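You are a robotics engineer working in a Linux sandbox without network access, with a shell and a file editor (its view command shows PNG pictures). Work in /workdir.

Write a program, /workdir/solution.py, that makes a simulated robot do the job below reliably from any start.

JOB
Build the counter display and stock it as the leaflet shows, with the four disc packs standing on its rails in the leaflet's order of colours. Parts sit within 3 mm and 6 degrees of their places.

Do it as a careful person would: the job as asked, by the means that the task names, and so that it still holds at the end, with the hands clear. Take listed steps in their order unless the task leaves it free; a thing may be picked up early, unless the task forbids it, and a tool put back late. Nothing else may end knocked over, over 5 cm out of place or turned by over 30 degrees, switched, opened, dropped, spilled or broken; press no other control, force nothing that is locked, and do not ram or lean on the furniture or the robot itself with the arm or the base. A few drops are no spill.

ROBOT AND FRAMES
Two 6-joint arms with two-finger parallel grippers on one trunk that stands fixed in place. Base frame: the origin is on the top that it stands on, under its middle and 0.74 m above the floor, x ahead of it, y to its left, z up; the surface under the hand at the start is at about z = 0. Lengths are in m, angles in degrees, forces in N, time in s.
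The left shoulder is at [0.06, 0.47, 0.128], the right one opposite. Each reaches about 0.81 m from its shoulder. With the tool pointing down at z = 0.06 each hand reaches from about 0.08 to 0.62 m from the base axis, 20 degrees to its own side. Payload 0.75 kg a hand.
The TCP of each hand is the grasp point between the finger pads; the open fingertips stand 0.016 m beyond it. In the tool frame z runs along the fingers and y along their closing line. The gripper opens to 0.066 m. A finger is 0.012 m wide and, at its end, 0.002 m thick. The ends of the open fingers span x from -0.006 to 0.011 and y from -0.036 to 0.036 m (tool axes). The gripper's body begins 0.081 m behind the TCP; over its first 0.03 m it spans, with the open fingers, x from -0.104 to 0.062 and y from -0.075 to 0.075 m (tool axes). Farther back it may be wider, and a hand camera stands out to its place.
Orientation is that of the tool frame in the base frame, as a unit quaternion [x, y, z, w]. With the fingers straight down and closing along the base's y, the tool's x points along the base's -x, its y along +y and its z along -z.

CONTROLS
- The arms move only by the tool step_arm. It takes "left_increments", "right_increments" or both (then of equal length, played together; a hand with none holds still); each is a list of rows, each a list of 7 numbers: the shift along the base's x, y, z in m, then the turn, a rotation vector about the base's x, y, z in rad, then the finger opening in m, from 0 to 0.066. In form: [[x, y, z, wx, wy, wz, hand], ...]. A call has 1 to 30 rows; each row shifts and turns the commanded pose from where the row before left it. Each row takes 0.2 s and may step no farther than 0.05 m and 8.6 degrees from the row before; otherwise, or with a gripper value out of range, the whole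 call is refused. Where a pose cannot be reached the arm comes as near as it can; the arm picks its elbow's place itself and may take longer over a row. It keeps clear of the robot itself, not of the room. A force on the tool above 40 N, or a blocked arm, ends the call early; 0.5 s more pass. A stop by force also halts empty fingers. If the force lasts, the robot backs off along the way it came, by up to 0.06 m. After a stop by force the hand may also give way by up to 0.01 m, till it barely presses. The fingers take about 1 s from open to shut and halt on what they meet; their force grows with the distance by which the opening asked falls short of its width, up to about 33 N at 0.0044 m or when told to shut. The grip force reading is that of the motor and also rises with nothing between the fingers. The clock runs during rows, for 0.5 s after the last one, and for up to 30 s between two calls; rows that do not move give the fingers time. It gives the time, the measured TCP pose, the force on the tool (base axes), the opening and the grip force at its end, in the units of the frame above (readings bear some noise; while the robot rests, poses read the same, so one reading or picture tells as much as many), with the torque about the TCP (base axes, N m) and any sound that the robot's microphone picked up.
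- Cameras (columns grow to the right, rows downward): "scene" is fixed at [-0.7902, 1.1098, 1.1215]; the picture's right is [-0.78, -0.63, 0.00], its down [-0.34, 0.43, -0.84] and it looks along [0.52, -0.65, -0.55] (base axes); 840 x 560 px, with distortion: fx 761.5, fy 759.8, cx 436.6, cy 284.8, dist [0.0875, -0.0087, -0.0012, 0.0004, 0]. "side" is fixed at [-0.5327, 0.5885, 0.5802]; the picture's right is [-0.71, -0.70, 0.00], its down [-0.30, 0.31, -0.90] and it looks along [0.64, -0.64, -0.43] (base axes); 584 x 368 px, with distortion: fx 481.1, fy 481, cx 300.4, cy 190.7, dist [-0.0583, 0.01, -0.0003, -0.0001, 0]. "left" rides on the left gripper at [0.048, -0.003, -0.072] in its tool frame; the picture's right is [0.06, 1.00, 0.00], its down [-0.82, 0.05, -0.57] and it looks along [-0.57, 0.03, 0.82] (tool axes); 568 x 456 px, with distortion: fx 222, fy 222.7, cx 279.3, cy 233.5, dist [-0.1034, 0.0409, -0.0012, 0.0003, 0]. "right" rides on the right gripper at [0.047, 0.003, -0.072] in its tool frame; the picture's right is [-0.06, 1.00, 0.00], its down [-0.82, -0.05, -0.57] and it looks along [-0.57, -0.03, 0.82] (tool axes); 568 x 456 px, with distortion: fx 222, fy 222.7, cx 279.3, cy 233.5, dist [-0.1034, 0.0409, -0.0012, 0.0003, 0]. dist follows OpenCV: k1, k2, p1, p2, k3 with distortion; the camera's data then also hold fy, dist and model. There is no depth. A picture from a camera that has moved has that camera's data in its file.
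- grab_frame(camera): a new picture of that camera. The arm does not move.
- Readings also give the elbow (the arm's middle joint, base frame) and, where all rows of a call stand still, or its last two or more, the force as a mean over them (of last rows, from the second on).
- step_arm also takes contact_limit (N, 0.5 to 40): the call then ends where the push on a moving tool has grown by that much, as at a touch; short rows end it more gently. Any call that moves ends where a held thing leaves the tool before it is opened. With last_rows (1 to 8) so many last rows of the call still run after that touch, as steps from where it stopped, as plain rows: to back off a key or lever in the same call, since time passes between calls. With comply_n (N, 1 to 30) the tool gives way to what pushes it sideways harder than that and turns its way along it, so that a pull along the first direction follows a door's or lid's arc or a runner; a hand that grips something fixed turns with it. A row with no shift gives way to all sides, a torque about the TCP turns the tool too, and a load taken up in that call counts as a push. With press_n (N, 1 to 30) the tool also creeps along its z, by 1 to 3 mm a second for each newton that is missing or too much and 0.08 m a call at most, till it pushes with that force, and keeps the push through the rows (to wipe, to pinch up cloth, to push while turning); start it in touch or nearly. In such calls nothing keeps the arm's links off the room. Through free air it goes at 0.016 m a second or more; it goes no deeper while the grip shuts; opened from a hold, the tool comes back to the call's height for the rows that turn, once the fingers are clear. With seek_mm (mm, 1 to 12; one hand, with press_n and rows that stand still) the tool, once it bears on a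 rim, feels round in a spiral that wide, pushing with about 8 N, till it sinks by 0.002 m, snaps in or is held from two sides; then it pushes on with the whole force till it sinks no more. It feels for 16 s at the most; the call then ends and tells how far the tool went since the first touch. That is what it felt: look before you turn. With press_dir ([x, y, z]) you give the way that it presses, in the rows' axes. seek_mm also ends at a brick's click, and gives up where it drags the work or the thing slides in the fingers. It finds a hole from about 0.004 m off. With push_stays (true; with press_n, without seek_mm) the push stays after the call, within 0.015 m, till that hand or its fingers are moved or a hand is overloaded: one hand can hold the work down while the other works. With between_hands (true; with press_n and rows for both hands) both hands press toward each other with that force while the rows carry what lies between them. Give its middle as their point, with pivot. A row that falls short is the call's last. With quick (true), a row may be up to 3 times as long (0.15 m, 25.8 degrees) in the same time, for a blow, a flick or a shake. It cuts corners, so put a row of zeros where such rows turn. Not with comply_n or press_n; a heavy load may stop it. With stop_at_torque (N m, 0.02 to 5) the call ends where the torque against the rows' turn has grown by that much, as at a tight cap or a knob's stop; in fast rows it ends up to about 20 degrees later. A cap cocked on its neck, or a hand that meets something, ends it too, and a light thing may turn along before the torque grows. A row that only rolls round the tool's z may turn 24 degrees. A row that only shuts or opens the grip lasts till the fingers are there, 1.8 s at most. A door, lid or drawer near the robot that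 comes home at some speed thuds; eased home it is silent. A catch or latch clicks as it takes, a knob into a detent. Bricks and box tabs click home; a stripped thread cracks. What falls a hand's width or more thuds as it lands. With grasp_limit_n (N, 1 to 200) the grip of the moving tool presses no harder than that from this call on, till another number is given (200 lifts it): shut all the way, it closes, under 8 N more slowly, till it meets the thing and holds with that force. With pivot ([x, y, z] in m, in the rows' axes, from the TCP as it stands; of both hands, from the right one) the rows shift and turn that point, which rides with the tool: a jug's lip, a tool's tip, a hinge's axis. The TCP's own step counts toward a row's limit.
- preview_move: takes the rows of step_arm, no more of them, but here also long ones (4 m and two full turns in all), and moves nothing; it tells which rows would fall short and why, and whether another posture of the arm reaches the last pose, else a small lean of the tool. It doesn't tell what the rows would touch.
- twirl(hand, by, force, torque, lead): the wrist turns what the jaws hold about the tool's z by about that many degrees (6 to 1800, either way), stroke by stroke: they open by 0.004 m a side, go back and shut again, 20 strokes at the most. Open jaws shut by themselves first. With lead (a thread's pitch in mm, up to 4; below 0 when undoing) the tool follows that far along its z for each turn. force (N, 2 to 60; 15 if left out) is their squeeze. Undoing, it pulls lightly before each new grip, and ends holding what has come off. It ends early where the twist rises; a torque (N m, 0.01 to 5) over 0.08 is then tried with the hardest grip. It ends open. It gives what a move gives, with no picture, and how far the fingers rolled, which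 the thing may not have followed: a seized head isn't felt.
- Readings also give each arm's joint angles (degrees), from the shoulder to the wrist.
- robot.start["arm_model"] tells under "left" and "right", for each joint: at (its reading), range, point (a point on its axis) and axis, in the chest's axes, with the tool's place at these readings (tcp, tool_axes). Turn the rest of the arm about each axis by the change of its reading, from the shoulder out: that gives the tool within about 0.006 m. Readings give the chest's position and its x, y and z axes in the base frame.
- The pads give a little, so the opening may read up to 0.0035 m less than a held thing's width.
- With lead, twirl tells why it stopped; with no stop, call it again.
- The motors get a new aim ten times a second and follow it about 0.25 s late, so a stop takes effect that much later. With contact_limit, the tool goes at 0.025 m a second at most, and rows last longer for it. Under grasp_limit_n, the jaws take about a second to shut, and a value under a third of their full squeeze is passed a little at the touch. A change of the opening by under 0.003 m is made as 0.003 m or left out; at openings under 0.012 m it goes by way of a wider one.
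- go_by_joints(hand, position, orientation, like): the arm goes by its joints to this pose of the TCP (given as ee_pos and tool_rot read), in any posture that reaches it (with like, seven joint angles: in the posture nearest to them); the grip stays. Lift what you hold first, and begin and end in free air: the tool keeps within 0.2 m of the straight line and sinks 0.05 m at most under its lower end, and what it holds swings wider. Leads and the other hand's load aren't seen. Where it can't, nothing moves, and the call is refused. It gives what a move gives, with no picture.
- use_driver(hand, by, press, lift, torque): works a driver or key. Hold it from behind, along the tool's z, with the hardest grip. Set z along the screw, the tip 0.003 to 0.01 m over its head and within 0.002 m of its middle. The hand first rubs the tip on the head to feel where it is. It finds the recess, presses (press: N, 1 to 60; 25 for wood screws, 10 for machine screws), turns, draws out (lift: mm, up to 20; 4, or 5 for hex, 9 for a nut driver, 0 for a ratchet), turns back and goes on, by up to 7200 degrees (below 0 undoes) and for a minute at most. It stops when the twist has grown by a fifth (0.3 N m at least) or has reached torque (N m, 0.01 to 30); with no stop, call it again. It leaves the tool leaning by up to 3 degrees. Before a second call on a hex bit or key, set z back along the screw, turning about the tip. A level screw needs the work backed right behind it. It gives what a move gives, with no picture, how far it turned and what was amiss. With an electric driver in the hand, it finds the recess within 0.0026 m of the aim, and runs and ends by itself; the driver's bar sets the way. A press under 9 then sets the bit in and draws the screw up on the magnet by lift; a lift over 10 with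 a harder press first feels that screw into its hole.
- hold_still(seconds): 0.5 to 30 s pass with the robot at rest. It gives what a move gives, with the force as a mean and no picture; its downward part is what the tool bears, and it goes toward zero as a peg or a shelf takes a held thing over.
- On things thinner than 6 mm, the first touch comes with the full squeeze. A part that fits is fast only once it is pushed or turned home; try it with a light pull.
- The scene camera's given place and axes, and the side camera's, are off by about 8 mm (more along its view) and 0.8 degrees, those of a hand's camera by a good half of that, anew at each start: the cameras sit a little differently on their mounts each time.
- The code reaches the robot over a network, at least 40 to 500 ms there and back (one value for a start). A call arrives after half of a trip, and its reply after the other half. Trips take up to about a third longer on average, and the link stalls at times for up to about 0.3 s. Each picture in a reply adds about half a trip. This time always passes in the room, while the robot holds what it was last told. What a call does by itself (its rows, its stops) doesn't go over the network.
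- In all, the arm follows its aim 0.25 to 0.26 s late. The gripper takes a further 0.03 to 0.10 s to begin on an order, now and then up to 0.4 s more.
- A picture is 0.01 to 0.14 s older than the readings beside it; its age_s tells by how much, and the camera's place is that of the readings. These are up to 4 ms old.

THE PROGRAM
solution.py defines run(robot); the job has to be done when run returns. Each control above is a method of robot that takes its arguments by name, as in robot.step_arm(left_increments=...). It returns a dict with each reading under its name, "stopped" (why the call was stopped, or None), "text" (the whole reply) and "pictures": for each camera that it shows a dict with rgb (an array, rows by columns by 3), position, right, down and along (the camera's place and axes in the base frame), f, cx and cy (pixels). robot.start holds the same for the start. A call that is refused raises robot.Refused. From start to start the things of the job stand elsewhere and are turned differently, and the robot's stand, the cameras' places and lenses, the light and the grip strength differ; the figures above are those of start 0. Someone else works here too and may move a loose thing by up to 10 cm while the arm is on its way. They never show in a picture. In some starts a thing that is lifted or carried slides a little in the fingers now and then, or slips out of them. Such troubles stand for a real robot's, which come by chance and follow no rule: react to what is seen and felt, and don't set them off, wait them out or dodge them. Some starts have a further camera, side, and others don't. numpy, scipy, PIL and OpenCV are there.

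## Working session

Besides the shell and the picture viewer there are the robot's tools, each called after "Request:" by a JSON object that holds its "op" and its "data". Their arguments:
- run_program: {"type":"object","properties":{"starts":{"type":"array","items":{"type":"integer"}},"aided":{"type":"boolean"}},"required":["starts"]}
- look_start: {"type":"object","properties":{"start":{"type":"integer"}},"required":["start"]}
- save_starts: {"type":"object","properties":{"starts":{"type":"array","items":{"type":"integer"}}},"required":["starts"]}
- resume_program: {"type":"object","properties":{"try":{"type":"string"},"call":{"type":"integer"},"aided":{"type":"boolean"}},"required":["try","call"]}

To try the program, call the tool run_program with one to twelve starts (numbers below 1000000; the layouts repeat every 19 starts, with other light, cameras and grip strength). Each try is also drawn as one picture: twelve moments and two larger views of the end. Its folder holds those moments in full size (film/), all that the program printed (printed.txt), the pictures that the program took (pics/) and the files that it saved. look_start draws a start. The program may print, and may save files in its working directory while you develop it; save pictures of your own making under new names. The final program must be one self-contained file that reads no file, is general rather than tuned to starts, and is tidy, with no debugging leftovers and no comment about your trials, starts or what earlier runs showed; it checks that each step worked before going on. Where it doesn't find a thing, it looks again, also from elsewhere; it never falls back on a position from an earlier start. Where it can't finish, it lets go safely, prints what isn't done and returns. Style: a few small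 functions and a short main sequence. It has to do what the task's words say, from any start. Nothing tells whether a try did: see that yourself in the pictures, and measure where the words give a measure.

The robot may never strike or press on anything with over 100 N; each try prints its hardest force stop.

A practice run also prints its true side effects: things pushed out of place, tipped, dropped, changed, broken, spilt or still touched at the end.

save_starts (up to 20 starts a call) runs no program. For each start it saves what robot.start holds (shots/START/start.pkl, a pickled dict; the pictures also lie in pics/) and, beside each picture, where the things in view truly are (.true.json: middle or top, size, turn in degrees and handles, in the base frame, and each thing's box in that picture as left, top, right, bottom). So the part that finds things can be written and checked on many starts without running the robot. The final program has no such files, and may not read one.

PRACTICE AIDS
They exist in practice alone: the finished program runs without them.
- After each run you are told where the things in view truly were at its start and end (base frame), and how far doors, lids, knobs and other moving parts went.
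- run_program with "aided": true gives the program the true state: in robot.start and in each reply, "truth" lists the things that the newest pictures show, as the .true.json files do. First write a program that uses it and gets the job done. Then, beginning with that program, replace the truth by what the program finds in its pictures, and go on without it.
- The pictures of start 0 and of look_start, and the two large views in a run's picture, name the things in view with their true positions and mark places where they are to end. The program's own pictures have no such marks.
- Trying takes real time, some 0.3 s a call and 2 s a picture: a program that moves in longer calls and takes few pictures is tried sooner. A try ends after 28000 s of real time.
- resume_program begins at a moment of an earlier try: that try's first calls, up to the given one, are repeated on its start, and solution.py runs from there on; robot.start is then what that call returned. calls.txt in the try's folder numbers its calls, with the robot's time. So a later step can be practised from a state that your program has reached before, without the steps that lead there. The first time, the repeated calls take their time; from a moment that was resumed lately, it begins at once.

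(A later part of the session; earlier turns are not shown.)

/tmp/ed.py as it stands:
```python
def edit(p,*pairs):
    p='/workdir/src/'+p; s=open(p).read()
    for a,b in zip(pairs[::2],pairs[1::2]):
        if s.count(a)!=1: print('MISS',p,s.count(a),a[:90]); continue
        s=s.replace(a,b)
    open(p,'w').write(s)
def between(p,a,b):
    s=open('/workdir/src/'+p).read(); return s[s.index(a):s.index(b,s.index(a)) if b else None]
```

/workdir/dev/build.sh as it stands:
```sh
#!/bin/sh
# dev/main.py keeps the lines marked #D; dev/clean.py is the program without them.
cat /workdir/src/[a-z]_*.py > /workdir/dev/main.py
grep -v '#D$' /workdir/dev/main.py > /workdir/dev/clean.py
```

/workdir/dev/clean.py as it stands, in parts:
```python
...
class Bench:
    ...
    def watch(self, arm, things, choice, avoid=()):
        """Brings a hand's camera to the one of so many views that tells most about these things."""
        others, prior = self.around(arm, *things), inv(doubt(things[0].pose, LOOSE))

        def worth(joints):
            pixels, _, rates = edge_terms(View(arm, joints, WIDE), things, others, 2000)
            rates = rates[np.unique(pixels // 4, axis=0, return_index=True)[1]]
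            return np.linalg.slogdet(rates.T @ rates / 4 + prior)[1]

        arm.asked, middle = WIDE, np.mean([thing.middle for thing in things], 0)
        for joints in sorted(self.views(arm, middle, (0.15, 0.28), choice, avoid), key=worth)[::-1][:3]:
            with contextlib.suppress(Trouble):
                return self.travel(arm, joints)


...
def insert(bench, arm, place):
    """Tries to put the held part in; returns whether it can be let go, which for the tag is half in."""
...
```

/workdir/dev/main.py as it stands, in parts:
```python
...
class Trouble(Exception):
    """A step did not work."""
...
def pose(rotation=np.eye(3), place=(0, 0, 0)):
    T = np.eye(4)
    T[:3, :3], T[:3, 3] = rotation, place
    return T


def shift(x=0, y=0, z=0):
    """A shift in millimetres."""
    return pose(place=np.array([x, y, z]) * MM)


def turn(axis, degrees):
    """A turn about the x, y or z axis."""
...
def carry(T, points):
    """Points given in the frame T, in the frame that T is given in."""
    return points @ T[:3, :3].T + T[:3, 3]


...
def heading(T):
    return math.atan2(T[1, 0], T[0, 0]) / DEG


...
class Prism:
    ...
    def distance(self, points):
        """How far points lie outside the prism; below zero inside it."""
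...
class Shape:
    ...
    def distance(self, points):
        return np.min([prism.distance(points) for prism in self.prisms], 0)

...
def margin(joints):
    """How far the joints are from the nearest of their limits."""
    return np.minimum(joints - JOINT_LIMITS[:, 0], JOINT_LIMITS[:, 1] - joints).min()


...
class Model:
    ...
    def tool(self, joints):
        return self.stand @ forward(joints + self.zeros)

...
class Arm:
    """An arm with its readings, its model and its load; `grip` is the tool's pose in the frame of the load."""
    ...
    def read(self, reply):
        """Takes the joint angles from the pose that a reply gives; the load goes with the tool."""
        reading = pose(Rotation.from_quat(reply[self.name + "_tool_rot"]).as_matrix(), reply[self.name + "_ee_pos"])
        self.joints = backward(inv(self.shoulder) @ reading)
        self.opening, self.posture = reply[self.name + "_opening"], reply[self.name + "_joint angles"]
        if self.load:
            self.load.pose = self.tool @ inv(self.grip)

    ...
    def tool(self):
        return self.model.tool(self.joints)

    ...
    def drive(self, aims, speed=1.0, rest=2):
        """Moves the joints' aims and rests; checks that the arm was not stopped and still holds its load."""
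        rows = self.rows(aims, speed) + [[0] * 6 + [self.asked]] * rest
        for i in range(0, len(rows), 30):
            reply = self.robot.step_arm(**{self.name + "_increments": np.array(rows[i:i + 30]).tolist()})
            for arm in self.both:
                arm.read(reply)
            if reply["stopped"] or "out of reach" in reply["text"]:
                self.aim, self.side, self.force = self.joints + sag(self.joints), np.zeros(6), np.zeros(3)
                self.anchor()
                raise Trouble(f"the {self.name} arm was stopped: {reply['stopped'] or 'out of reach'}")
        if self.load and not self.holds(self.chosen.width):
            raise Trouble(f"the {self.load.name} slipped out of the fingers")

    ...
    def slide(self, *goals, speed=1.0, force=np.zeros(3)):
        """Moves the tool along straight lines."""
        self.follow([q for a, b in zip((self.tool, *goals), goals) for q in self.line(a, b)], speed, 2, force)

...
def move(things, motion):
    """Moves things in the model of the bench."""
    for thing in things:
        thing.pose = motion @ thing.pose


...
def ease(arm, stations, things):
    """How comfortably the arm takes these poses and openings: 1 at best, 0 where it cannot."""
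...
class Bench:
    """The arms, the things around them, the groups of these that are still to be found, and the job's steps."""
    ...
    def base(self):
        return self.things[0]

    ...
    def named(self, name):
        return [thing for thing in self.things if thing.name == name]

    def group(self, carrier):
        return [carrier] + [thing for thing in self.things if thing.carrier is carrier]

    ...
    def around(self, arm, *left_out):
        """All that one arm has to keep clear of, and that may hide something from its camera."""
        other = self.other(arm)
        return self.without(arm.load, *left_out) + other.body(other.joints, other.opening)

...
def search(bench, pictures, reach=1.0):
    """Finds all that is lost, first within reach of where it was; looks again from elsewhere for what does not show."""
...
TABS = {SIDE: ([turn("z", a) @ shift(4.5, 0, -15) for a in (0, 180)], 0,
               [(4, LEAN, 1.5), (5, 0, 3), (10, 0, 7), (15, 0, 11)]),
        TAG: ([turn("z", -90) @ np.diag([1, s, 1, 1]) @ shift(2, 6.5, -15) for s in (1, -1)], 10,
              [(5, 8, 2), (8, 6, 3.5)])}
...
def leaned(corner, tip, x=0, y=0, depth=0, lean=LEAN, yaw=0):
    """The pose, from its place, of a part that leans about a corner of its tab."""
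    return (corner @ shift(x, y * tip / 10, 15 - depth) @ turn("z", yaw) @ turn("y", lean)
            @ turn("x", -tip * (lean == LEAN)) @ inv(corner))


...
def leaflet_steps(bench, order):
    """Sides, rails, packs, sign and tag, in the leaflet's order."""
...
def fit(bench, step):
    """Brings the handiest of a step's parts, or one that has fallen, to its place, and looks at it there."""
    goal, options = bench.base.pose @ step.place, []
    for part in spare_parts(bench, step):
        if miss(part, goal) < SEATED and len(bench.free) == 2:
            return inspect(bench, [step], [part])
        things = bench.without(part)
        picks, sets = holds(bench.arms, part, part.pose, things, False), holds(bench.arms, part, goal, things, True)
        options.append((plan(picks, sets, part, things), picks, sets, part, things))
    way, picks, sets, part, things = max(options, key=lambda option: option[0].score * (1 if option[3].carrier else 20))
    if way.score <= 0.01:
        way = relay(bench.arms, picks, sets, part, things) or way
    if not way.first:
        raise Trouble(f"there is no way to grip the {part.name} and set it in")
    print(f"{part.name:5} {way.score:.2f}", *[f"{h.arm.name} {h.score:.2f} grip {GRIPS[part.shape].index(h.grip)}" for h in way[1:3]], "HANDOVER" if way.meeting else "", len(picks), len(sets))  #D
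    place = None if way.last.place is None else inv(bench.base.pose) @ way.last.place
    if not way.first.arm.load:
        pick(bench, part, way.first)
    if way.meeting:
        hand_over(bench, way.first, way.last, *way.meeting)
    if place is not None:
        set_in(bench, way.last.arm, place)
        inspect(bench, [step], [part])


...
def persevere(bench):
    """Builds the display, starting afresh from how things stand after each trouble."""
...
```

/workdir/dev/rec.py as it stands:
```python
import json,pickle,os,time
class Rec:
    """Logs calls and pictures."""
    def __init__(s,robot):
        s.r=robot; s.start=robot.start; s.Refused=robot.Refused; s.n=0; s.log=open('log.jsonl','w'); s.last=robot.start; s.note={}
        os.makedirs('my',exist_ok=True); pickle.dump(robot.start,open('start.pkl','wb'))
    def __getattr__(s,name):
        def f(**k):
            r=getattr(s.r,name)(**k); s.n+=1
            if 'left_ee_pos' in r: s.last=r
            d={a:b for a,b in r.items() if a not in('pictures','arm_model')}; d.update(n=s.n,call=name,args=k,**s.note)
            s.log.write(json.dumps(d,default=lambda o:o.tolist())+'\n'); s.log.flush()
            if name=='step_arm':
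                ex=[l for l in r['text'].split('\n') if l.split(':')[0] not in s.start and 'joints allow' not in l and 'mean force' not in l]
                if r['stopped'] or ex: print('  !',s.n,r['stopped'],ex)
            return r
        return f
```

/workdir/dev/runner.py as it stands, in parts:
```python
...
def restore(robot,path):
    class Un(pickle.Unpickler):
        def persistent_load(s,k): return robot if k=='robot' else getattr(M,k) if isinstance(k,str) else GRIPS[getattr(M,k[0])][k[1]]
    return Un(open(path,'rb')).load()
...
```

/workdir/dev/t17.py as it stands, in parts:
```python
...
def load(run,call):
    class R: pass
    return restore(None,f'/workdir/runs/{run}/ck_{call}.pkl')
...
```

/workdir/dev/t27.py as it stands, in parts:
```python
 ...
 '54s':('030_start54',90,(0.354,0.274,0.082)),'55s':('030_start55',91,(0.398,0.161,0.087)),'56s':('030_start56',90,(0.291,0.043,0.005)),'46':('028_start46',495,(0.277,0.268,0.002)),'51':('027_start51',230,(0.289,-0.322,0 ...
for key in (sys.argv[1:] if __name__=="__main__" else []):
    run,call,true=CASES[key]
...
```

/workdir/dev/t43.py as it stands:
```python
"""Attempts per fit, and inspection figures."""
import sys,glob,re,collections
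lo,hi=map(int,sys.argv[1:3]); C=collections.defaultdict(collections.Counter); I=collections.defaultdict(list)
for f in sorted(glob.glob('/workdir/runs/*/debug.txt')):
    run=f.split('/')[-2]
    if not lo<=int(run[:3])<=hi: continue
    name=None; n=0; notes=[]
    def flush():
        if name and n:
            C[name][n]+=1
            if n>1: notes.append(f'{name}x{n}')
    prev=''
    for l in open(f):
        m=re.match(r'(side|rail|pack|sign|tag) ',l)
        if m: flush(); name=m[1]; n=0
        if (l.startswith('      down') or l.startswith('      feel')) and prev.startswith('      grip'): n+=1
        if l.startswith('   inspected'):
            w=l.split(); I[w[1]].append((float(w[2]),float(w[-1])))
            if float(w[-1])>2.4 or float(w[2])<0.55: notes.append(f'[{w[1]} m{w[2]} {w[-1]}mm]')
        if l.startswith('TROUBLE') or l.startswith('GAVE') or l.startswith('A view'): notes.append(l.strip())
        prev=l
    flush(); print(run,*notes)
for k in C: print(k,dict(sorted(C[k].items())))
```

```bash
cd /workdir
cat > dev/t44.py <<'EOF'
"""Ranges of, and gaps between, the things of the 19 layouts."""
import glob,re
from runner import *
import collections
G=collections.defaultdict(list); P=collections.defaultdict(list)
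for d in sorted(glob.glob('/workdir/runs/04[34]_*')):
    n=re.search(r'CHECKPOINT (\d+) stock',open(d+'/debug.txt').read())[1]
    b=restore(None,f'{d}/ck_{n}.pkl'); tops=[t for t in b.things if not t.carrier]
    for t in tops:
        P[t.name].append([*t.pose[:2,3]*1000,heading(t.pose)])
        pts=np.vstack([carry(g.pose,g.shape.points) for g in b.group(t)])
        for u in tops+b.fixed:
            if u is not t and (u in b.fixed or u.name>=t.name): G[t.name,u.name].append(distance(pts,b.group(u),0.1)*1000)
for k,v in P.items(): print(k,np.min(v,0).round(),np.max(v,0).round())
for k,v in G.items():
    if min(v)<90: print(k,np.sort(v)[:5].round())
EOF
cd dev; python t44.py
```

```text
base [ 199.  -42. -150.] [404.  56. 157.]
plan [451. -35. -93.] [530. 117. -85.]
rack [ 348.  175. -113.] [415. 304. -59.]
sign rest [  99.  132. -127.] [288. 332. 116.]
rail rest [ 177. -345. -119.] [ 298. -214.  108.]
pack rest [ 366. -297.  -92.] [ 424. -194.   95.]
pack [  38. -520. -179.] [568. 126. 178.]
('base', 'plan') [19. 30. 38. 55. 58.]
('base', 'rack') [26. 27. 30. 37. 40.]
('base', 'sign rest') [27. 36. 37. 42. 42.]
('base', 'rail rest') [24. 35. 36. 42. 44.]
('base', 'pack rest') [28. 28. 33. 36. 38.]
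('base', 'pack') [15. 19. 19. 25. 30.]
('base', 'mast') [36. 55. 58. 67. 72.]
('base', "leaflet's back") [22. 33. 41. 58. 61.]
('plan', 'rack') [22. 30. 32. 38. 42.]
('plan', 'wall') [41. 41. 42. 43. 48.]
('plan', "leaflet's back") [2. 2. 2. 2. 2.]
('rack', 'sign rest') [24. 28. 28. 31. 36.]
('rack', "leaflet's back") [26. 32. 37. 39. 46.]
('sign rest', 'mast') [ 47. 100. 100. 100. 100.]
('sign rest', 'stand') [23. 29. 47. 53. 56.]
('rail rest', 'stand') [34. 39. 51. 53. 55.]
('pack rest', 'plan') [31. 46. 50. 53. 57.]
('pack rest', 'rail rest') [27. 30. 33. 38. 40.]
('pack rest', "leaflet's back") [33. 49. 52. 56. 60.]
('pack', 'plan') [20. 23. 32. 34. 35.]
('pack', 'rack') [ 42.  65. 100. 100. 100.]
('pack', 'sign rest') [ 79.  81.  87. 100. 100.]
('pack', 'rail rest') [26. 33. 35. 40. 48.]
('pack', 'pack rest') [-0.  1.  1.  1.  2.]
('pack', 'pack') [23. 27. 27. 28. 32.]
('pack', 'mast') [27. 39. 47. 53. 61.]
('pack', "leaflet's back") [22. 24. 27. 28. 30.]
('pack', 'stand') [58. 60. 66. 67. 72.]
```

```bash
cd /workdir; cat > dev/t45.py <<'EOF'
"""Dry run of the planner and the routes on random layouts, with perfect perception."""
import glob,re,io
from runner import *
import runner
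runner.ON[0]=False
RUNS=sorted(glob.glob('/workdir/runs/04[34]_*'))
def layout(seed):
    rng=np.random.default_rng(seed); d=RUNS[rng.integers(len(RUNS))]
    n=re.search(r'CHECKPOINT (\d+) stock',open(d+'/debug.txt').read())[1]
    b=restore(None,f'{d}/ck_{n}.pkl'); U=rng.uniform
    R={'plan':((451,-35,-94),(530,117,-85)),'base':((195,-45,-180),(410,58,180)),'rack':((345,170,-115),(420,305,-58)),
       'sign rest':((95,130,-127),(292,335,-55)),'rail rest':((170,-346,-120),(305,-212,-70)),'pack rest':((366,-297,-93),(424,-194,-85)),
       'pack':((38,-520,-180),(570,126,180))}
    tops=sorted([t for t in b.things if not t.carrier],key=lambda t:list(R).index(t.name))
    rest=b.named('pack rest')[0]; riders=[t for t in b.named('pack') if distance(carry(t.pose,t.shape.points),[rest])<0.008]
    while True:
        done=[t for t in b.fixed if t is not b.tent]
        for t in tops:
            if t in riders: continue
            G=b.group(t)+(riders if t is rest else [])
            for _ in range(60):
                x,y,a=U(*R[t.name])
                if t.name=='base' and seed%2: a=rng.normal(-90,12)
                move(G,shift(x,y)@turn('z',a-heading(t.pose))@pose(place=(-t.pose[0,3],-t.pose[1,3],0)))
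                if distance(np.vstack([carry(g.pose,g.shape.points) for g in G]),done)>(0.018 if t.name=='pack' else 0.023): break
            else: break
            done+=G
            if t.name=='plan': b.tent.pose=t.pose@turn('x',29.3)@shift(z=-5); done.append(b.tent)
        else: break
    b.steps=leaflet_steps(b,['pink','white','yellow','green'])
    for arm in b.arms: arm.joints=arm.home.astype(float)
    return b
def follow(arm,path,speed=1,rest=2,force=None):
    if min(margin(q) for q in path)<0: raise Trouble('out of reach')
    arm.joints=path[-1]
    if arm.load: arm.load.pose=arm.tool@inv(arm.grip)
def grasp(arm,o): arm.asked=o; arm.opening=o or 0.005
Arm.follow=follow; Arm.grasp=grasp; Arm.holds=lambda a,w: True; Arm.look=lambda a: None; Arm.anchor=lambda a: None
M.refine=lambda *a: 0.9; M.see_display=lambda b,p: p; M.see_grip=lambda *a: None
def tuck(bench,arm,goal):
    corners,tip,stages=TABS[arm.load.shape]
    c=max(corners,key=lambda c: ease(arm,[(goal@leaned(c,tip,0,0,d)@arm.grip,arm.opening) for d in (4,-4)],bench.around(arm)))
    e=ease(arm,[(goal@leaned(c,tip,0,0,d)@arm.grip,arm.opening) for d in (4,-4)],bench.around(arm))
    if e<0.1: NOTE.append(f'lean {arm.load.name} {e:.2f}')
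    for st in [(-2.5,-4,-5),(0,0,3)]+[(0,0,d,l) for d,l,_ in stages]: arm.slide(goal@leaned(c,tip,*st)@arm.grip)
    return True
M.tuck_in=tuck; M.feel_in=lambda arm,goal: arm.slide(goal@arm.grip)
def inspect(bench,steps,parts):
    bench.rest()
    for s,p in zip(steps,parts): s.part,p.carrier,p.pose=p,bench.base,bench.base.pose@s.place
M.inspect=inspect
watch0=Bench.watch
def watch(bench,arm,things,choice,avoid=()):
    q=arm.joints; watch0(bench,arm,things,min(choice,12),avoid)
    if q is arm.joints: NOTE.append('no view '+things[0].name)
Bench.watch=watch
NOTE=[]; LOG=[]
M.print=lambda *a,**k: LOG.append(' '.join(map(str,a)))
if __name__=='__main__':
  for seed in eval(sys.argv[1]):
    b=layout(seed); NOTE.clear(); LOG.clear(); t=time.process_time(); where=f'{(b.base.pose[:2,3]*1000).round()} {heading(b.base.pose):.0f}'
    try: M.persevere(b); r='ok'
    except Trouble as e: r=f'FAILED {e}'
    fits=[l.split() for l in LOG if re.match('(side|rail|pack|sign|tag) ',l)]
    weak=[f'{w[0]}:{w[1]}' for w in fits if float(w[1])<0.12]
    print(seed,where,r,'drag'*any(l.startswith('   drag') for l in LOG),'H%d'%sum('HANDOVER' in w for w in fits),*weak,*NOTE,*dict.fromkeys(l[17:] for l in LOG if l.startswith('Looking')),f'{time.process_time()-t:.0f}s',flush=True)
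EOF
cd dev; export OMP_NUM_THREADS=1; (timeout 560 python t45.py 'range(0,100,2)' > /tmp/s0.txt 2>&1 &); timeout 560 python t45.py 'range(1,100,2)' > /tmp/s1.txt 2>&1; sleep 2; cat /tmp/s0.txt /tmp/s1.txt
```

```text
0 [202.  30.] -117 ok  H1 37s
2 [324.  30.] -112 ok  H1 31s
4 [326.  -6.] 109 ok  H1 28s
6 [266.  25.] -136 ok  H1 30s
8 [275. -34.] -8 ok drag H0 70s
10 [305. -31.] 68 ok drag H2 45s
12 [270. -21.] 61 ok drag H1 44s
14 [333.  11.] 94 ok  H2 30s
16 [235.  27.] -124 ok  H0 31s
18 [319.   4.] -136 ok  H2 29s
20 [283. -38.] -144 ok  H0 30s
22 [294.  57.] 127 ok  H0 31s
24 [316.  14.] 135 ok drag H0 39s
26 [231.  12.] -117 ok  H0 31s
28 [206. -11.] 135 ok  H0 28s
1 [262.  -1.] -83 ok  H1 34s
3 [220.  47.] -92 ok  H1 34s
5 [207.  -6.] -99 ok  H0 33s
7 [260.  45.] -74 ok  H0 30s
9 [349.  49.] -87 ok  H0 29s
11 [227.  51.] -91 ok  H1 32s
13 [212.  52.] -90 ok  H0 30s
15 [318. -30.] -80 ok  H1 34s
17 [241.  -5.] -100 ok  H0 36s
19 [262.  29.] -97 ok  H1 34s
21 [331.  56.] -103 ok  H1 29s
23 [335.  43.] -83 ok  H0 28s
25 [195. -25.] -96 ok  H0 35s
27 [258.  52.] -104 ok  H2 31s
29 [223. -43.] -91 ok  H1 31s
31 [341. -41.] -87 ok  H1 no view tag 27s
33 [322.  -8.] -83 ok  H1 29s
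```

```bash
cd /workdir/dev; export OMP_NUM_THREADS=1; cp main.py /tmp/main_044.py; (python t45.py 'range(30,270,4)' > /tmp/s2.txt 2>&1 &); (python t45.py 'range(32,270,4)' > /tmp/s3.txt 2>&1 &); cd ..; cat src/a_geom.py src/d_kin.py src/f_calib.py
```

```text
"""Builds the counter display and stocks it with the four disc packs.

The hands' cameras look over the bench. Models of the things are laid on the pictures, first by colour and then by
their edges; the base also serves to calibrate the arms. Each of the leaflet's steps is then planned, carried out while
the other hand's camera watches, and inspected. After any trouble the hands withdraw and look again.

Poses are 4 x 4 matrices in metres. Joint angles are in degrees, and the sizes of shapes in millimetres.
"""
import collections
import contextlib
import functools
import itertools
import math

import cv2
import numpy as np
from numpy.linalg import inv, norm
from scipy.optimize import least_squares
from scipy.spatial import ConvexHull
from scipy.spatial.transform import Rotation

MM = 0.001
DEG = math.pi / 180
RANDOM = np.random.default_rng(0)


class Trouble(Exception):
    """A step did not work."""


class Missing(Trouble):
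    """A thing is not seen where it was."""

    def __init__(self, thing):
        super().__init__(f"the {thing.name} is not where it was")
        self.thing = thing


# ---------------------------------------------------------------- poses

def pose(rotation=np.eye(3), place=(0, 0, 0)):
    T = np.eye(4)
    T[:3, :3], T[:3, 3] = rotation, place
    return T


def shift(x=0, y=0, z=0):
    """A shift in millimetres."""
    return pose(place=np.array([x, y, z]) * MM)


def turn(axis, degrees):
    """A turn about the x, y or z axis."""
    i, j = {"x": (1, 2), "y": (2, 0), "z": (0, 1)}[axis]
    T = np.eye(4)
    T[i, i] = T[j, j] = math.cos(degrees * DEG)
    T[j, i] = math.sin(degrees * DEG)
    T[i, j] = -T[j, i]
    return T


def carry(T, points):
    """Points given in the frame T, in the frame that T is given in."""
    return points @ T[:3, :3].T + T[:3, 3]


def nudge(v):
    """The pose of a shift and a rotation vector."""
    return pose(Rotation.from_rotvec(v[3:]).as_matrix(), v[:3])


def offset(T):
    """The shift and the rotation vector of a pose."""
    return np.r_[T[:3, 3], Rotation.from_matrix(T[:3, :3]).as_rotvec()]


def spread(*sizes):
    """Uncertainties along and about x, y and z, given in millimetres and degrees."""
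    return np.array(sizes) * ([MM] * 3 + [DEG] * 3)


def unit(v):
    return v / np.maximum(norm(v, axis=-1, keepdims=True), 1e-12)


def cross(u, v):
    """The cross product of vectors in a plane."""
    return u[..., 0] * v[..., 1] - u[..., 1] * v[..., 0]


def heading(T):
    return math.atan2(T[1, 0], T[0, 0]) / DEG


# ---------------------------------------------------------------- shapes

class Prism:
    """An anticlockwise outline with clockwise holes (mm), drawn out along the third of `axes`."""

    def __init__(self, axes, low, high, *loops):
        self.axes = ["xyz".index(a) for a in axes]
        self.low, self.high = low * MM, high * MM
        self.loops = [np.array(loop, float) * MM for loop in loops]
        self.a = np.vstack(self.loops)
        self.b = np.vstack([np.roll(loop, -1, 0) for loop in self.loops])

    def edges(self):
        """Each edge's ends, the normals of its two faces, and whether it only parts facets of a curve."""
        back = np.argsort(self.axes)
        for loop in self.loops:
            ahead = np.roll(loop, -1, 0)
            normals = np.c_[unit(ahead - loop)[:, ::-1] * [1, -1], np.zeros(len(loop))]
            for a, b, n, before in zip(loop, ahead, normals, np.roll(normals, 1, 0)):
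                for z, up in ((self.low, -1.0), (self.high, 1.0)):
                    yield np.array([[*a, z], [*b, z], n, [0, 0, up]])[:, back], False
                yield np.array([[*a, self.low], [*a, self.high], n, before])[:, back], n @ before > 0.85

    def inside(self, flat):
        """Whether points lie within the outline."""
        x, y = flat[:, :1], flat[:, 1:2]
        (ax, ay), (bx, by) = self.a.T, self.b.T
        crossed = ((ay > y) != (by > y)) & (x < ax + (y - ay) * (bx - ax) / (by - ay + 1e-15))
        return crossed.sum(1) % 2 == 1

    def hides(self, points, eye):
        """Whether the line of sight to each point passes through the prism."""
        p, d = points[:, self.axes], (eye - points)[:, self.axes] + 1e-12
        box = np.array([[*self.a.min(0), self.low], [*self.a.max(0), self.high]])
        t = (box[:, None] - p) / d
        t0, t1 = np.maximum(t.min(0).max(1), 0), np.minimum(t.max(0).min(1), 1)
        hidden = t0 < t1
        start = (p + t0[:, None] * d)[hidden, :2] + 1e-7 * unit(d[hidden, :2])
        run = ((t1 - t0)[:, None] * d)[hidden, None, :2]
        side, to = self.b - self.a, self.a - start[:, None]
        det = cross(run, side) + 1e-18
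        along, across = cross(to, side) / det, cross(to, run) / det
        cut = ((along > 0) & (along < 1) & (across >= 0) & (across <= 1)).any(1)
        hidden[hidden] = cut | self.inside(start)
        return hidden

    def distance(self, points):
        """How far points lie outside the prism; below zero inside it."""
        p = points[:, self.axes]
        side, to = self.b - self.a, p[:, None, :2] - self.a
        t = np.clip((to * side).sum(2) / (side * side).sum(1), 0, 1)
        flat = norm(to - t[..., None] * side, axis=2).min(1) * np.where(self.inside(p), -1, 1)
        deep = np.maximum(self.low - p[:, 2], p[:, 2] - self.high)
        return np.hypot(np.maximum(flat, 0), np.maximum(deep, 0)) + np.minimum(np.maximum(flat, deep), 0)


class Shape:
    """Prisms of one colour, with points spaced along their edges."""

    def __init__(self, colour, *prisms, step=2.0):
        self.colour, self.prisms = colour, prisms
        rows = []
        for prism in prisms:
            for (a, b, n1, n2), curved in prism.edges():
                count = max(1, round(norm(b - a) / (step * MM)))
                rows += [[*(a + (b - a) * (i + 0.5) / count), *unit(b - a), *n1, *n2, curved] for i in range(count)]
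        rows = np.array(rows)
        rows = rows[self.distance(rows[:, :3] + 0.2 * MM * (rows[:, 6:9] + rows[:, 9:12])) > 0]
        self.points, self.along, self.n1, self.n2 = np.split(rows[:, :12], 4, 1)
        self.curved = rows[:, 12] > 0
        corners = np.array([edge[0] for prism in prisms for edge, _ in prism.edges()])
        self.low, self.high = corners.min(0), corners.max(0)

    def distance(self, points):
        return np.min([prism.distance(points) for prism in self.prisms], 0)

    def hides(self, points, eye):
        return np.any([prism.hides(points, eye) for prism in self.prisms], 0)


def box(x0, x1, y0, y1):
    return [(x0, y0), (x1, y0), (x1, y1), (x0, y1)]


def arc(x, y, radius, start=0, end=360, step=15):
    return [(x + radius * math.cos(a * DEG), y + radius * math.sin(a * DEG)) for a in np.arange(start, end, step)]


def notch(middle, width, top, bottom):
    """A notch with a flared mouth in an upper edge that runs from right to left."""
    right = [(width / 2 + 1.5, top), (width / 2, top - 3), (width / 2, bottom)]
    return [(middle + x, y) for x, y in mirrored(right)]


def hole(x, y, width, length):
    return box(x - width / 2, x + width / 2, y - length / 2, y + length / 2)[::-1]



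# ---------------------------------------------------------------- the arms' geometry

UPPER_ARM, FOREARM, HAND = 305.94, 300.0, 200.0
JOINT_LIMITS = np.array([(-170, 170), (-88, 78), (16, 160), (-170, 170), (8, 122), (-170, 170)])
# How far the camera's mount, the shoulder and the joints' zeros are likely to be off.
ERROR_SIZES = np.r_[spread(5, 5, 8, 0.5, 0.5, 0.5), spread(5, 5, 0.3, 0.3, 0.3, 0.3), 2, 1, 1, 3, 2, 1]


def forward(joints):
    """The tool's pose in the shoulder's frame."""
    return (turn("z", joints[0]) @ turn("y", joints[1]) @ shift(z=UPPER_ARM) @ turn("y", joints[2]) @ shift(z=FOREARM)
            @ turn("z", joints[3]) @ turn("y", joints[4]) @ turn("z", joints[5]) @ shift(z=HAND))


def backward(T):
    """The joint angles for a pose in the shoulder's frame; the elbow is straight where it is too far."""
    x, y, z = T[:3, 3] / MM - HAND * T[:3, 2]
    stretch = (x * x + y * y + z * z - UPPER_ARM ** 2 - FOREARM ** 2) / (2 * UPPER_ARM * FOREARM)
    bend = math.acos(min(1, max(-1, stretch)))
    lean = math.atan2(math.hypot(x, y), z) - math.atan2(FOREARM * math.sin(bend), UPPER_ARM + FOREARM * math.cos(bend))
    waist = math.atan2(y, x)
    M = (turn("z", waist / DEG) @ turn("y", (lean + bend) / DEG)).T @ T
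    return np.degrees([waist, lean, bend, math.atan2(M[1, 2], M[0, 2]), math.acos(min(1, max(-1, M[2, 2]))),
                       math.atan2(M[2, 1], -M[2, 0])])


def margin(joints):
    """How far the joints are from the nearest of their limits."""
    return np.minimum(joints - JOINT_LIMITS[:, 0], JOINT_LIMITS[:, 1] - joints).min()


def sag(joints):
    """By how much the aims of the joints must lead them to bear the arm's weight."""
    upper, fore = math.sin(joints[1] * DEG), math.sin((joints[1] + joints[2]) * DEG)
    outward = (turn("z", -joints[0]) @ forward(joints))[0, 2]
    return np.array([0, -0.7 * upper - 0.5 * fore - 0.25 * outward, -0.45 * fore - 0.15 * outward, 0,
                     -0.15 - 0.4 * outward, 0])


def camera_pose(data):
    return pose(Rotation.from_matrix(np.c_[data["right"], data["down"], data["along"]]).as_matrix(), data["position"])


class Model:
    """Where an arm's tool and camera truly are at given joint readings."""

    def __init__(self, shoulder, mount, errors=np.zeros(18)):
        self.mount = mount @ nudge(errors[:6])
        self.stand = shoulder @ nudge(errors[6:12])
        self.zeros = errors[12:]

    def tool(self, joints):
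        return self.stand @ forward(joints + self.zeros)

    def joints(self, tool):
        return backward(inv(self.stand) @ tool) - self.zeros


# ---------------------------------------------------------------- calibration

Sighting = collections.namedtuple("Sighting", "picture camera place weight")


def fit_arms(arms, base, sightings):
    """Fits the arms' errors and the base's place to sightings of the base; returns how far each of these misses."""
    first = base.pose

    def apply(values):
        for arm, errors in zip(arms, values[3:].reshape(-1, 18)):
            arm.model = Model(arm.shoulder, arm.mount, errors * ERROR_SIZES)
        base.pose = first @ shift(*values[:2]) @ turn("z", values[2])

    def misses(values):
        apply(values)
        return np.concatenate([values[3:]] + [
            weight @ offset(camera @ inv(p.arm.model.tool(p.joints) @ p.arm.model.mount) @ base.pose @ inv(seen))
            for p, camera, seen, weight in sightings])

    values = np.zeros(3 + 18 * len(arms))
    for loss in ("soft_l1", "cauchy"):
        values = least_squares(misses, values, loss=loss, f_scale=2.0, max_nfev=30).x
    return np.abs(misses(values)[18 * len(arms):]).reshape(-1, 6).max(1)


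def sight(picture, base, slack):
    """How well a picture shows the base, and the sighting: where it shows it, and the weight that this deserves."""
    covariance = (doubt(picture.camera, slack * spread(8, 8, 8, 3, 3, 3))
                  + doubt(base.pose, slack * spread(12, 12, 1, 0, 0, 5)))
    motion, match, sure = align([picture], [base], covariance, tries=int(20 + 180 * slack))
    weight = np.linalg.cholesky(inv(sure + doubt(picture.camera, spread(0.2, 0.2, 0.2, 0.08, 0.08, 0.08)))).T
    return match, Sighting(picture, picture.camera, motion @ base.pose, weight)


def calibrate(arms, base, pictures):
    """Fits the arms' errors ever more closely, and which way the base faces; returns whether the pictures agree."""
    for slack in (1.0, 0.3, 0.1):
        if slack == 0.3:
            ways = [Thing(base.name, base.shape, base.pose @ T) for T in WAYS_ROUND[BASE]]
            base.pose = max(ways, key=lambda way: sum(sight(p, way, slack)[0] for p in pictures)).pose
        found = [sight(p, base, slack) for p in pictures]
        sightings = [sighting for match, sighting in found if match > 0.5]
        misses = fit_arms(arms, base, sightings)
        for picture in pictures:
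            picture.place()
    print('   calibration', np.round([m for m, _ in found], 2), misses.round(1))  #D
    return all(sum(s.picture.arm is arm and miss < 4 for s, miss in zip(sightings, misses)) >= 5 for arm in arms)
```

```bash
cd /workdir; cat src/g_find.py
```

```text
# ---------------------------------------------------------------- finding things

VOXEL = 0.006
CORNER, CELLS = np.array([-0.02, -0.64, 0.003]), np.array([110, 194, 22])
CENTRES = CORNER + VOXEL * np.indices(CELLS).reshape(3, -1).T
# Each colour's range of hue and of strength, as it differs from the table's.
HUES = {"walnut": (-52, -28, 0.14, 0.8), "beech": (-67, -46, 0.2, 0.8), "maroon": (-25, 20, 0.25, 0.9),
        "pink": (-26, 3, 0.2, 0.46), "yellow": (-92, -69, 0.25, 0.9), "green": (-150, -105, 0.18, 0.6)}
COLOURS = [*HUES, "white"]
PACK_COLOURS = ("pink", "yellow", "green", "white")
# Shares of a thing's edges that the pictures must show, and how far a thing may be from where it is thought to be.
FAIR, GOOD = 0.45, 0.62
SLIGHT, FLAT, LOOSE = spread(1, 1, 1, 0.3, 0.3, 0.3), spread(3, 3, 0, 0, 0, 2), spread(3, 3, 2, 4, 4, 4)
# Poses of a thing that only its slots or notches tell apart.
WAYS_ROUND = {BASE: [np.eye(4), shift(y=-5) @ turn("z", 180)], SIGN: [np.eye(4), shift(z=60) @ turn("y", 180)]}


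def table_tone(pictures):
    """The logarithm of the bare table's colour in one camera."""
    spots = RANDOM.uniform((0.08, -0.4, 0), (0.45, 0.4, 0), (800, 3))
    tones = np.log(np.vstack([p.sample(p.project(spots)[None])[0][p.shows(spots)] for p in pictures]).clip(0) + 5)
    tones = tones[tones[:, 0] - tones[:, 2] < 0.12]
    return np.median(tones - tones[:, 1:2], 0) + np.median(tones[:, 1])


def colour_masks(rgb, tone):
    """For each pixel: whether it has each of the colours, and last whether it is light enough to tell."""
    red, light, blue = np.moveaxis(np.log(rgb.clip(0) + 5) - tone, -1, 0)
    hue, strength = np.degrees(np.arctan2(blue - light, red - light)), np.hypot(blue - light, red - light)
    masks = [(hue > a) & (hue < b) & (strength > c) & (strength < d) for a, b, c, d in HUES.values()]
    masks.append((strength < 0.13) & (light > -0.55) & (light + 10 * (light - blue) > 0.42))
    telling = (light > -0.55) | (strength > 0.2)
    return np.stack([*masks, telling], -1) & telling[..., None]


def vote(pictures, known=()):
    """For each voxel, how well the pictures agree on each colour there; what known things explain counts little."""
    total = np.zeros((2, len(CENTRES), len(COLOURS)), np.float32)
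    for picture in pictures:
        masks = colour_masks(cv2.GaussianBlur(picture.rgb, (0, 0), 1.0), picture.arm.tone)
        weights = np.repeat(masks[..., -1:], len(COLOURS), 2).astype(np.float32)
        for thing in known:
            colours = slice(None) if thing.shape is LEAFLET else COLOURS.index(thing.colour)
            covered = picture.silhouette(thing)
            weights[covered, colours] = np.minimum(weights[covered, colours], 1 / len(pictures))
        local = carry(inv(picture.camera), CENTRES)
        ahead = np.flatnonzero((local[:, 2] > 0.04) & (norm(local, axis=1) < 0.6))
        pixels = picture.project(CENTRES[ahead]).round().astype(int)
        within = ((pixels >= 0) & (pixels < picture.size)).all(1)
        columns, rows = pixels[within].T
        total[:, ahead[within]] += np.stack([masks[..., :-1] * weights, weights])[:, rows, columns]
    return (total[0] / (total[1] + 1)) ** 2


def probes(things):
    """Points in and around a group in its first member's frame, with the colour and the weight of each."""
    rows = []
    for thing in things:
        shape, place = thing.shape, inv(things[0].pose) @ thing.pose
        inner = RANDOM.uniform(shape.low, shape.high, (2000, 3))
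        outer = RANDOM.uniform(shape.low - 0.02, shape.high + 0.02, (2000, 3))
        gaps = np.min([t.shape.distance(carry(inv(t.pose) @ thing.pose, outer))
                       for t in things if t.colour == thing.colour], 0)
        for points, weight in ((inner[shape.distance(inner) < 0], 1.0), (outer[(gaps > 0.01) & (gaps < 0.02)], -0.7)):
            points = points[:200 // len(things)]
            labelled = (shape is TAG) & (points[:, 2] > 0)
            rows += [[*p, COLOURS.index("white" if label else thing.colour), weight / len(points) / len(things)]
                     for p, label in zip(carry(place, points), labelled)]
    rows = np.array(rows)
    return rows[:, :3], rows[:, 3].astype(int), rows[:, 4]


def jostle(poses, sizes):
    """The poses, each shifted and turned at random."""
    steps, poses = RANDOM.normal(size=(len(poses), 6)) * sizes, poses.copy()
    poses[:, :3, :3] = Rotation.from_rotvec(steps[:, 3:]).as_matrix() @ poses[:, :3, :3]
    poses[:, :3, 3] += steps[:, :3]
    return poses


def guesses(votes, points, colours, weights, rests):
    """Random poses of rest, each of which puts one of the inner probes where its colour has votes."""
    seeds = RANDOM.choice(np.flatnonzero(weights > 0), 12000 + 40 * len(rests))
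    poses = jostle(np.array(rests)[RANDOM.integers(len(rests), size=len(seeds))], spread(0, 0, 0, 0, 0, 360))
    poses[:, :2, 3] = 0
    spots = np.einsum("nij,nj->ni", poses[:, :3, :3], points[seeds]) + poses[:, :3, 3]
    layers = (spots[:, 2] // VOXEL).astype(int).clip(0, CELLS[2] - 1)
    for colour, layer in set(zip(colours[seeds], layers)):
        these = (colours[seeds] == colour) & (layers == layer)
        chance = votes[layer::CELLS[2], colour].astype(float) ** 2 + 1e-12
        targets = RANDOM.choice(CENTRES[layer::CELLS[2], :2], these.sum(), p=chance / chance.sum())
        poses[these, :2, 3] = targets - spots[these, :2]
    return poses


def propose(votes, things, rests, slack, count=6):
    """The few poses of a group's first member at which the votes fit the group best, each with its merit."""
    points, colours, weights = probes(things)

    def score(poses):
        cells = ((points @ poses[:, :3, :3].transpose(0, 2, 1) + poses[:, None, :3, 3] - CORNER) / VOXEL).round()
        counted = ((cells >= 0) & (cells < CELLS)).all(2) | (weights < 0)
        cells = np.ravel_multi_index(np.moveaxis(cells.astype(int), -1, 0), CELLS, mode="clip")
        return (votes[cells, colours] * counted) @ weights

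    poses = guesses(votes, points, colours, weights, rests)
    poses = poses[np.argsort(-np.hstack([score(part) for part in np.array_split(poses, 20)]))[:len(poses) // 100]]
    for scale in np.geomspace(4, 0.5, 14):
        tried = np.stack([poses] + [jostle(poses, scale * slack) for _ in range(9)], 1)
        scores = score(tried.reshape(-1, 4, 4)).reshape(len(poses), -1)
        poses = tried[np.arange(len(poses)), scores.argmax(1)]
    chosen, shape = [], things[0].shape
    for place, merit in sorted(zip(poses, scores.max(1)), key=lambda pair: -pair[1]):
        gaps = [shape.distance(carry(inv(other) @ place, shape.points[::5])).max() for other, _ in chosen]
        if len(chosen) < count and min(gaps, default=1) > 0.012 * len(chosen):
            chosen.append((place, merit))
    return chosen


def best_pictures(pictures, things, others, count):
    """The pictures that show most of these things from nearest."""
    points = np.vstack([carry(t.pose, t.shape.points[::len(t.shape.points) // 40]) for t in things])
    return sorted(pictures, key=lambda p: -p.shows(points + [0, 0, 0.001], others).mean()
                  / norm(p.camera[:3, 3] - things[0].middle))[:count]


def move(things, motion):
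    """Moves things in the model of the bench."""
    for thing in things:
        thing.pose = motion @ thing.pose


def refine(pictures, things, sizes, others):
    """Moves things together to where the pictures show them nearby, and returns how well they match there."""
    motion, match, _ = align(pictures, things, doubt(pose(place=things[0].middle), sizes), others)
    if match > FAIR:
        move(things, motion)
    return match


def find(pictures, votes, things, rests, slack, others):
    """Moves a group to where its colours and edges fit the pictures best; returns how well its edges match there."""
    first = things[0]
    alike = [other for other in others if other.colour == first.colour]
    best_score, best_match, best_place = 0.0, 0.0, first.pose
    for width in (1, 2, 3):
        places = [(best_place, 0.3)] + propose(votes, things, rests, slack)
        for (place, merit), way in itertools.product(places, WAYS_ROUND.get(first.shape, [np.eye(4)])):
            move(things, place @ way @ inv(first.pose))
            match = refine(best_pictures(pictures, things, others, 5), things, width * slack + SLIGHT, others)
            vacant = distance(carry(first.pose, first.shape.points), alike) > -0.004
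            if vacant and merit > 0.12 and match + merit > best_score:
                best_score, best_match, best_place = match + merit, match, first.pose
        if best_match > GOOD:
            break
    move(things, best_place @ inv(first.pose))
    print("   found", first.name, first.colour, round(best_match, 2), round(best_score - best_match, 2), first.middle.round(3))  #D
    return best_match


def erase(votes, things):
    """Takes away the votes that these things account for."""
    for thing in things:
        local = carry(inv(thing.pose), CENTRES)
        near = np.flatnonzero(np.maximum(thing.shape.low - local, local - thing.shape.high).max(1) < 0.008)
        votes[near[thing.shape.distance(local[near]) < 0.008]] = 0


def read_order(pictures, panel, others):
    """The packs' colours from left to right in the leaflet's view from above."""
    tally = np.zeros((4, len(COLOURS) + 1))
    for picture in best_pictures(pictures, [panel], others, 4):
        for counts, x in zip(tally, STRIPES):
            points = carry(panel.pose, np.array([(x + dx, -1, z) for dx in (-1.5, 1.5) for z in range(54, 71, 2)]) * MM)
            colours = picture.sample(picture.project(points)[None])[0][picture.shows(points, others)]
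            counts += colour_masks(colours, picture.arm.tone).sum(0)
    tally[:, COLOURS.index("white")] = 0
    scores = {order: sum(counts[COLOURS.index(c)] / max(counts[-1], 1) for counts, c in zip(tally, order))
              for order in itertools.permutations(PACK_COLOURS)}
    order = max(scores, key=scores.get)
    print("   order", order, scores[order])  #D
    if scores[order] < 1.5:
        raise Trouble("the leaflet's order of colours could not be read")
    return order
```

```bash
sleep 570; cat /tmp/s2.txt /tmp/s3.txt | wc -l; cat /tmp/s2.txt /tmp/s3.txt | grep -v "ok \(drag\)\? H[0-9] [0-9]*s$"
```

```text
33
36 [266.  -3.] 57 ok  H1 tag:0.11 33s
48 [335.  44.] 32 ok drag H0 no view side 52s
52 [313.  55.] -37 ok  H1 side:0.11 32s
88 [337. -32.] -118 ok  H1 no view rail 26s
```

```bash
sleep 575; cat /tmp/s2.txt /tmp/s3.txt | wc -l
```

```text
67
```

```bash
sleep 575; cat /tmp/s2.txt /tmp/s3.txt | wc -l
```

```text
98
```

```bash
sleep 575; cat /tmp/s2.txt /tmp/s3.txt | wc -l; cat /tmp/s2.txt /tmp/s3.txt | grep -v "ok \(drag\)\? H[0-9] [0-9]*s$"
```

```text
120
146 [294.  40.] -53 ok  H1 no view tag 30s
202 [260.   0.] 23 ok drag H1 pack:0.11 66s
242 [346. -13.] -47 ok  H1 side:0.07 26s
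258 [314.  46.] 36 ok drag H0 no view side 47s
36 [266.  -3.] 57 ok  H1 tag:0.11 33s
48 [335.  44.] 32 ok drag H0 no view side 52s
52 [313.  55.] -37 ok  H1 side:0.11 32s
88 [337. -32.] -118 ok  H1 no view rail 26s
228 [319.  -4.] 27 ok drag H0 no view side 69s
244 [248. -42.] -26 ok drag H1 side:0.07 43s
260 [310. -38.] 1 ok drag H1 side:0.09 43s
264 [307. -31.] 33 ok drag H4 tag:0.03 52s
```

```bash
cd /workdir/dev; cat > t46.py <<'EOF'
from t45 import *
import t45
v0=Bench.views
def views(b,arm,target,d,count,avoid=()):
    f=v0(b,arm,target,d,count,avoid)
    if len(f)<30 and count==120: t45.NOTE.append(f'[{arm.name} {target.round(2)} {len(f)} views; far: {len(v0(b,arm,target,(0.28,0.4),count,avoid))}]')
    return f
Bench.views=views
def watch(bench,arm,things,choice,avoid=()):
    q=arm.joints; watch0(bench,arm,things,choice,avoid)
    if q is arm.joints: t45.NOTE.append('NO VIEW '+things[0].name)
Bench.watch=watch
for seed in eval(sys.argv[1]):
    b=layout(seed); NOTE.clear(); M.persevere(b); print(seed,*NOTE,flush=True)
EOF
export OMP_NUM_THREADS=1; (python t46.py '[48,258,146]' > /tmp/s4.txt 2>&1 &); python t46.py '[228,88,31]'; sleep 30; cat /tmp/s4.txt
```

```text
228 [right [0.16 0.05 0.11] 3 views; far: 120]
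88 [left [ 0.35 -0.04  0.09] 16 views; far: 120]
31
48 [right [0.19 0.1  0.11] 1 views; far: 120]
258
146 [right [0.24 0.   0.08] 28 views; far: 120]
```

```bash
cd /workdir; cat > /tmp/e3.py <<'EOF'
import sys; sys.path.insert(0,'/tmp')
from ed import *
edit('i_bench.py','''        for joints in sorted(self.views(arm, middle, (0.15, 0.28), choice, avoid), key=worth)[::-1][:3]:
''','''        views = self.views(arm, middle, (0.15, 0.28), choice, avoid)
        views += self.views(arm, middle, (0.28, 0.34), choice - len(views), avoid)
        for joints in sorted(views, key=worth)[::-1][:3]:
''')
EOF
python /tmp/e3.py; sh dev/build.sh; cp solution.py dev/driver.py; cp dev/clean.py solution.py; cp dev/clean.py /tmp/clean_045.py; python -m pyflakes solution.py 2>&1 | head; awk 'length>120' solution.py; grep -n "#D\|open(\|pickle\|print(" solution.py; wc -l solution.py
```

```text
python3.13: No module named pyflakes
1227:                print(f"A view was left out: {trouble}.")
1776:                print(f"Looking again, as {trouble}.")
1794:    print(f"Not finished, as {reason}. Not in place: {', '.join(missing) or 'none, but the last look failed'}.")
1803:        print("The display is built and stocked:", ", ".join(order))
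1805 solution.py
```

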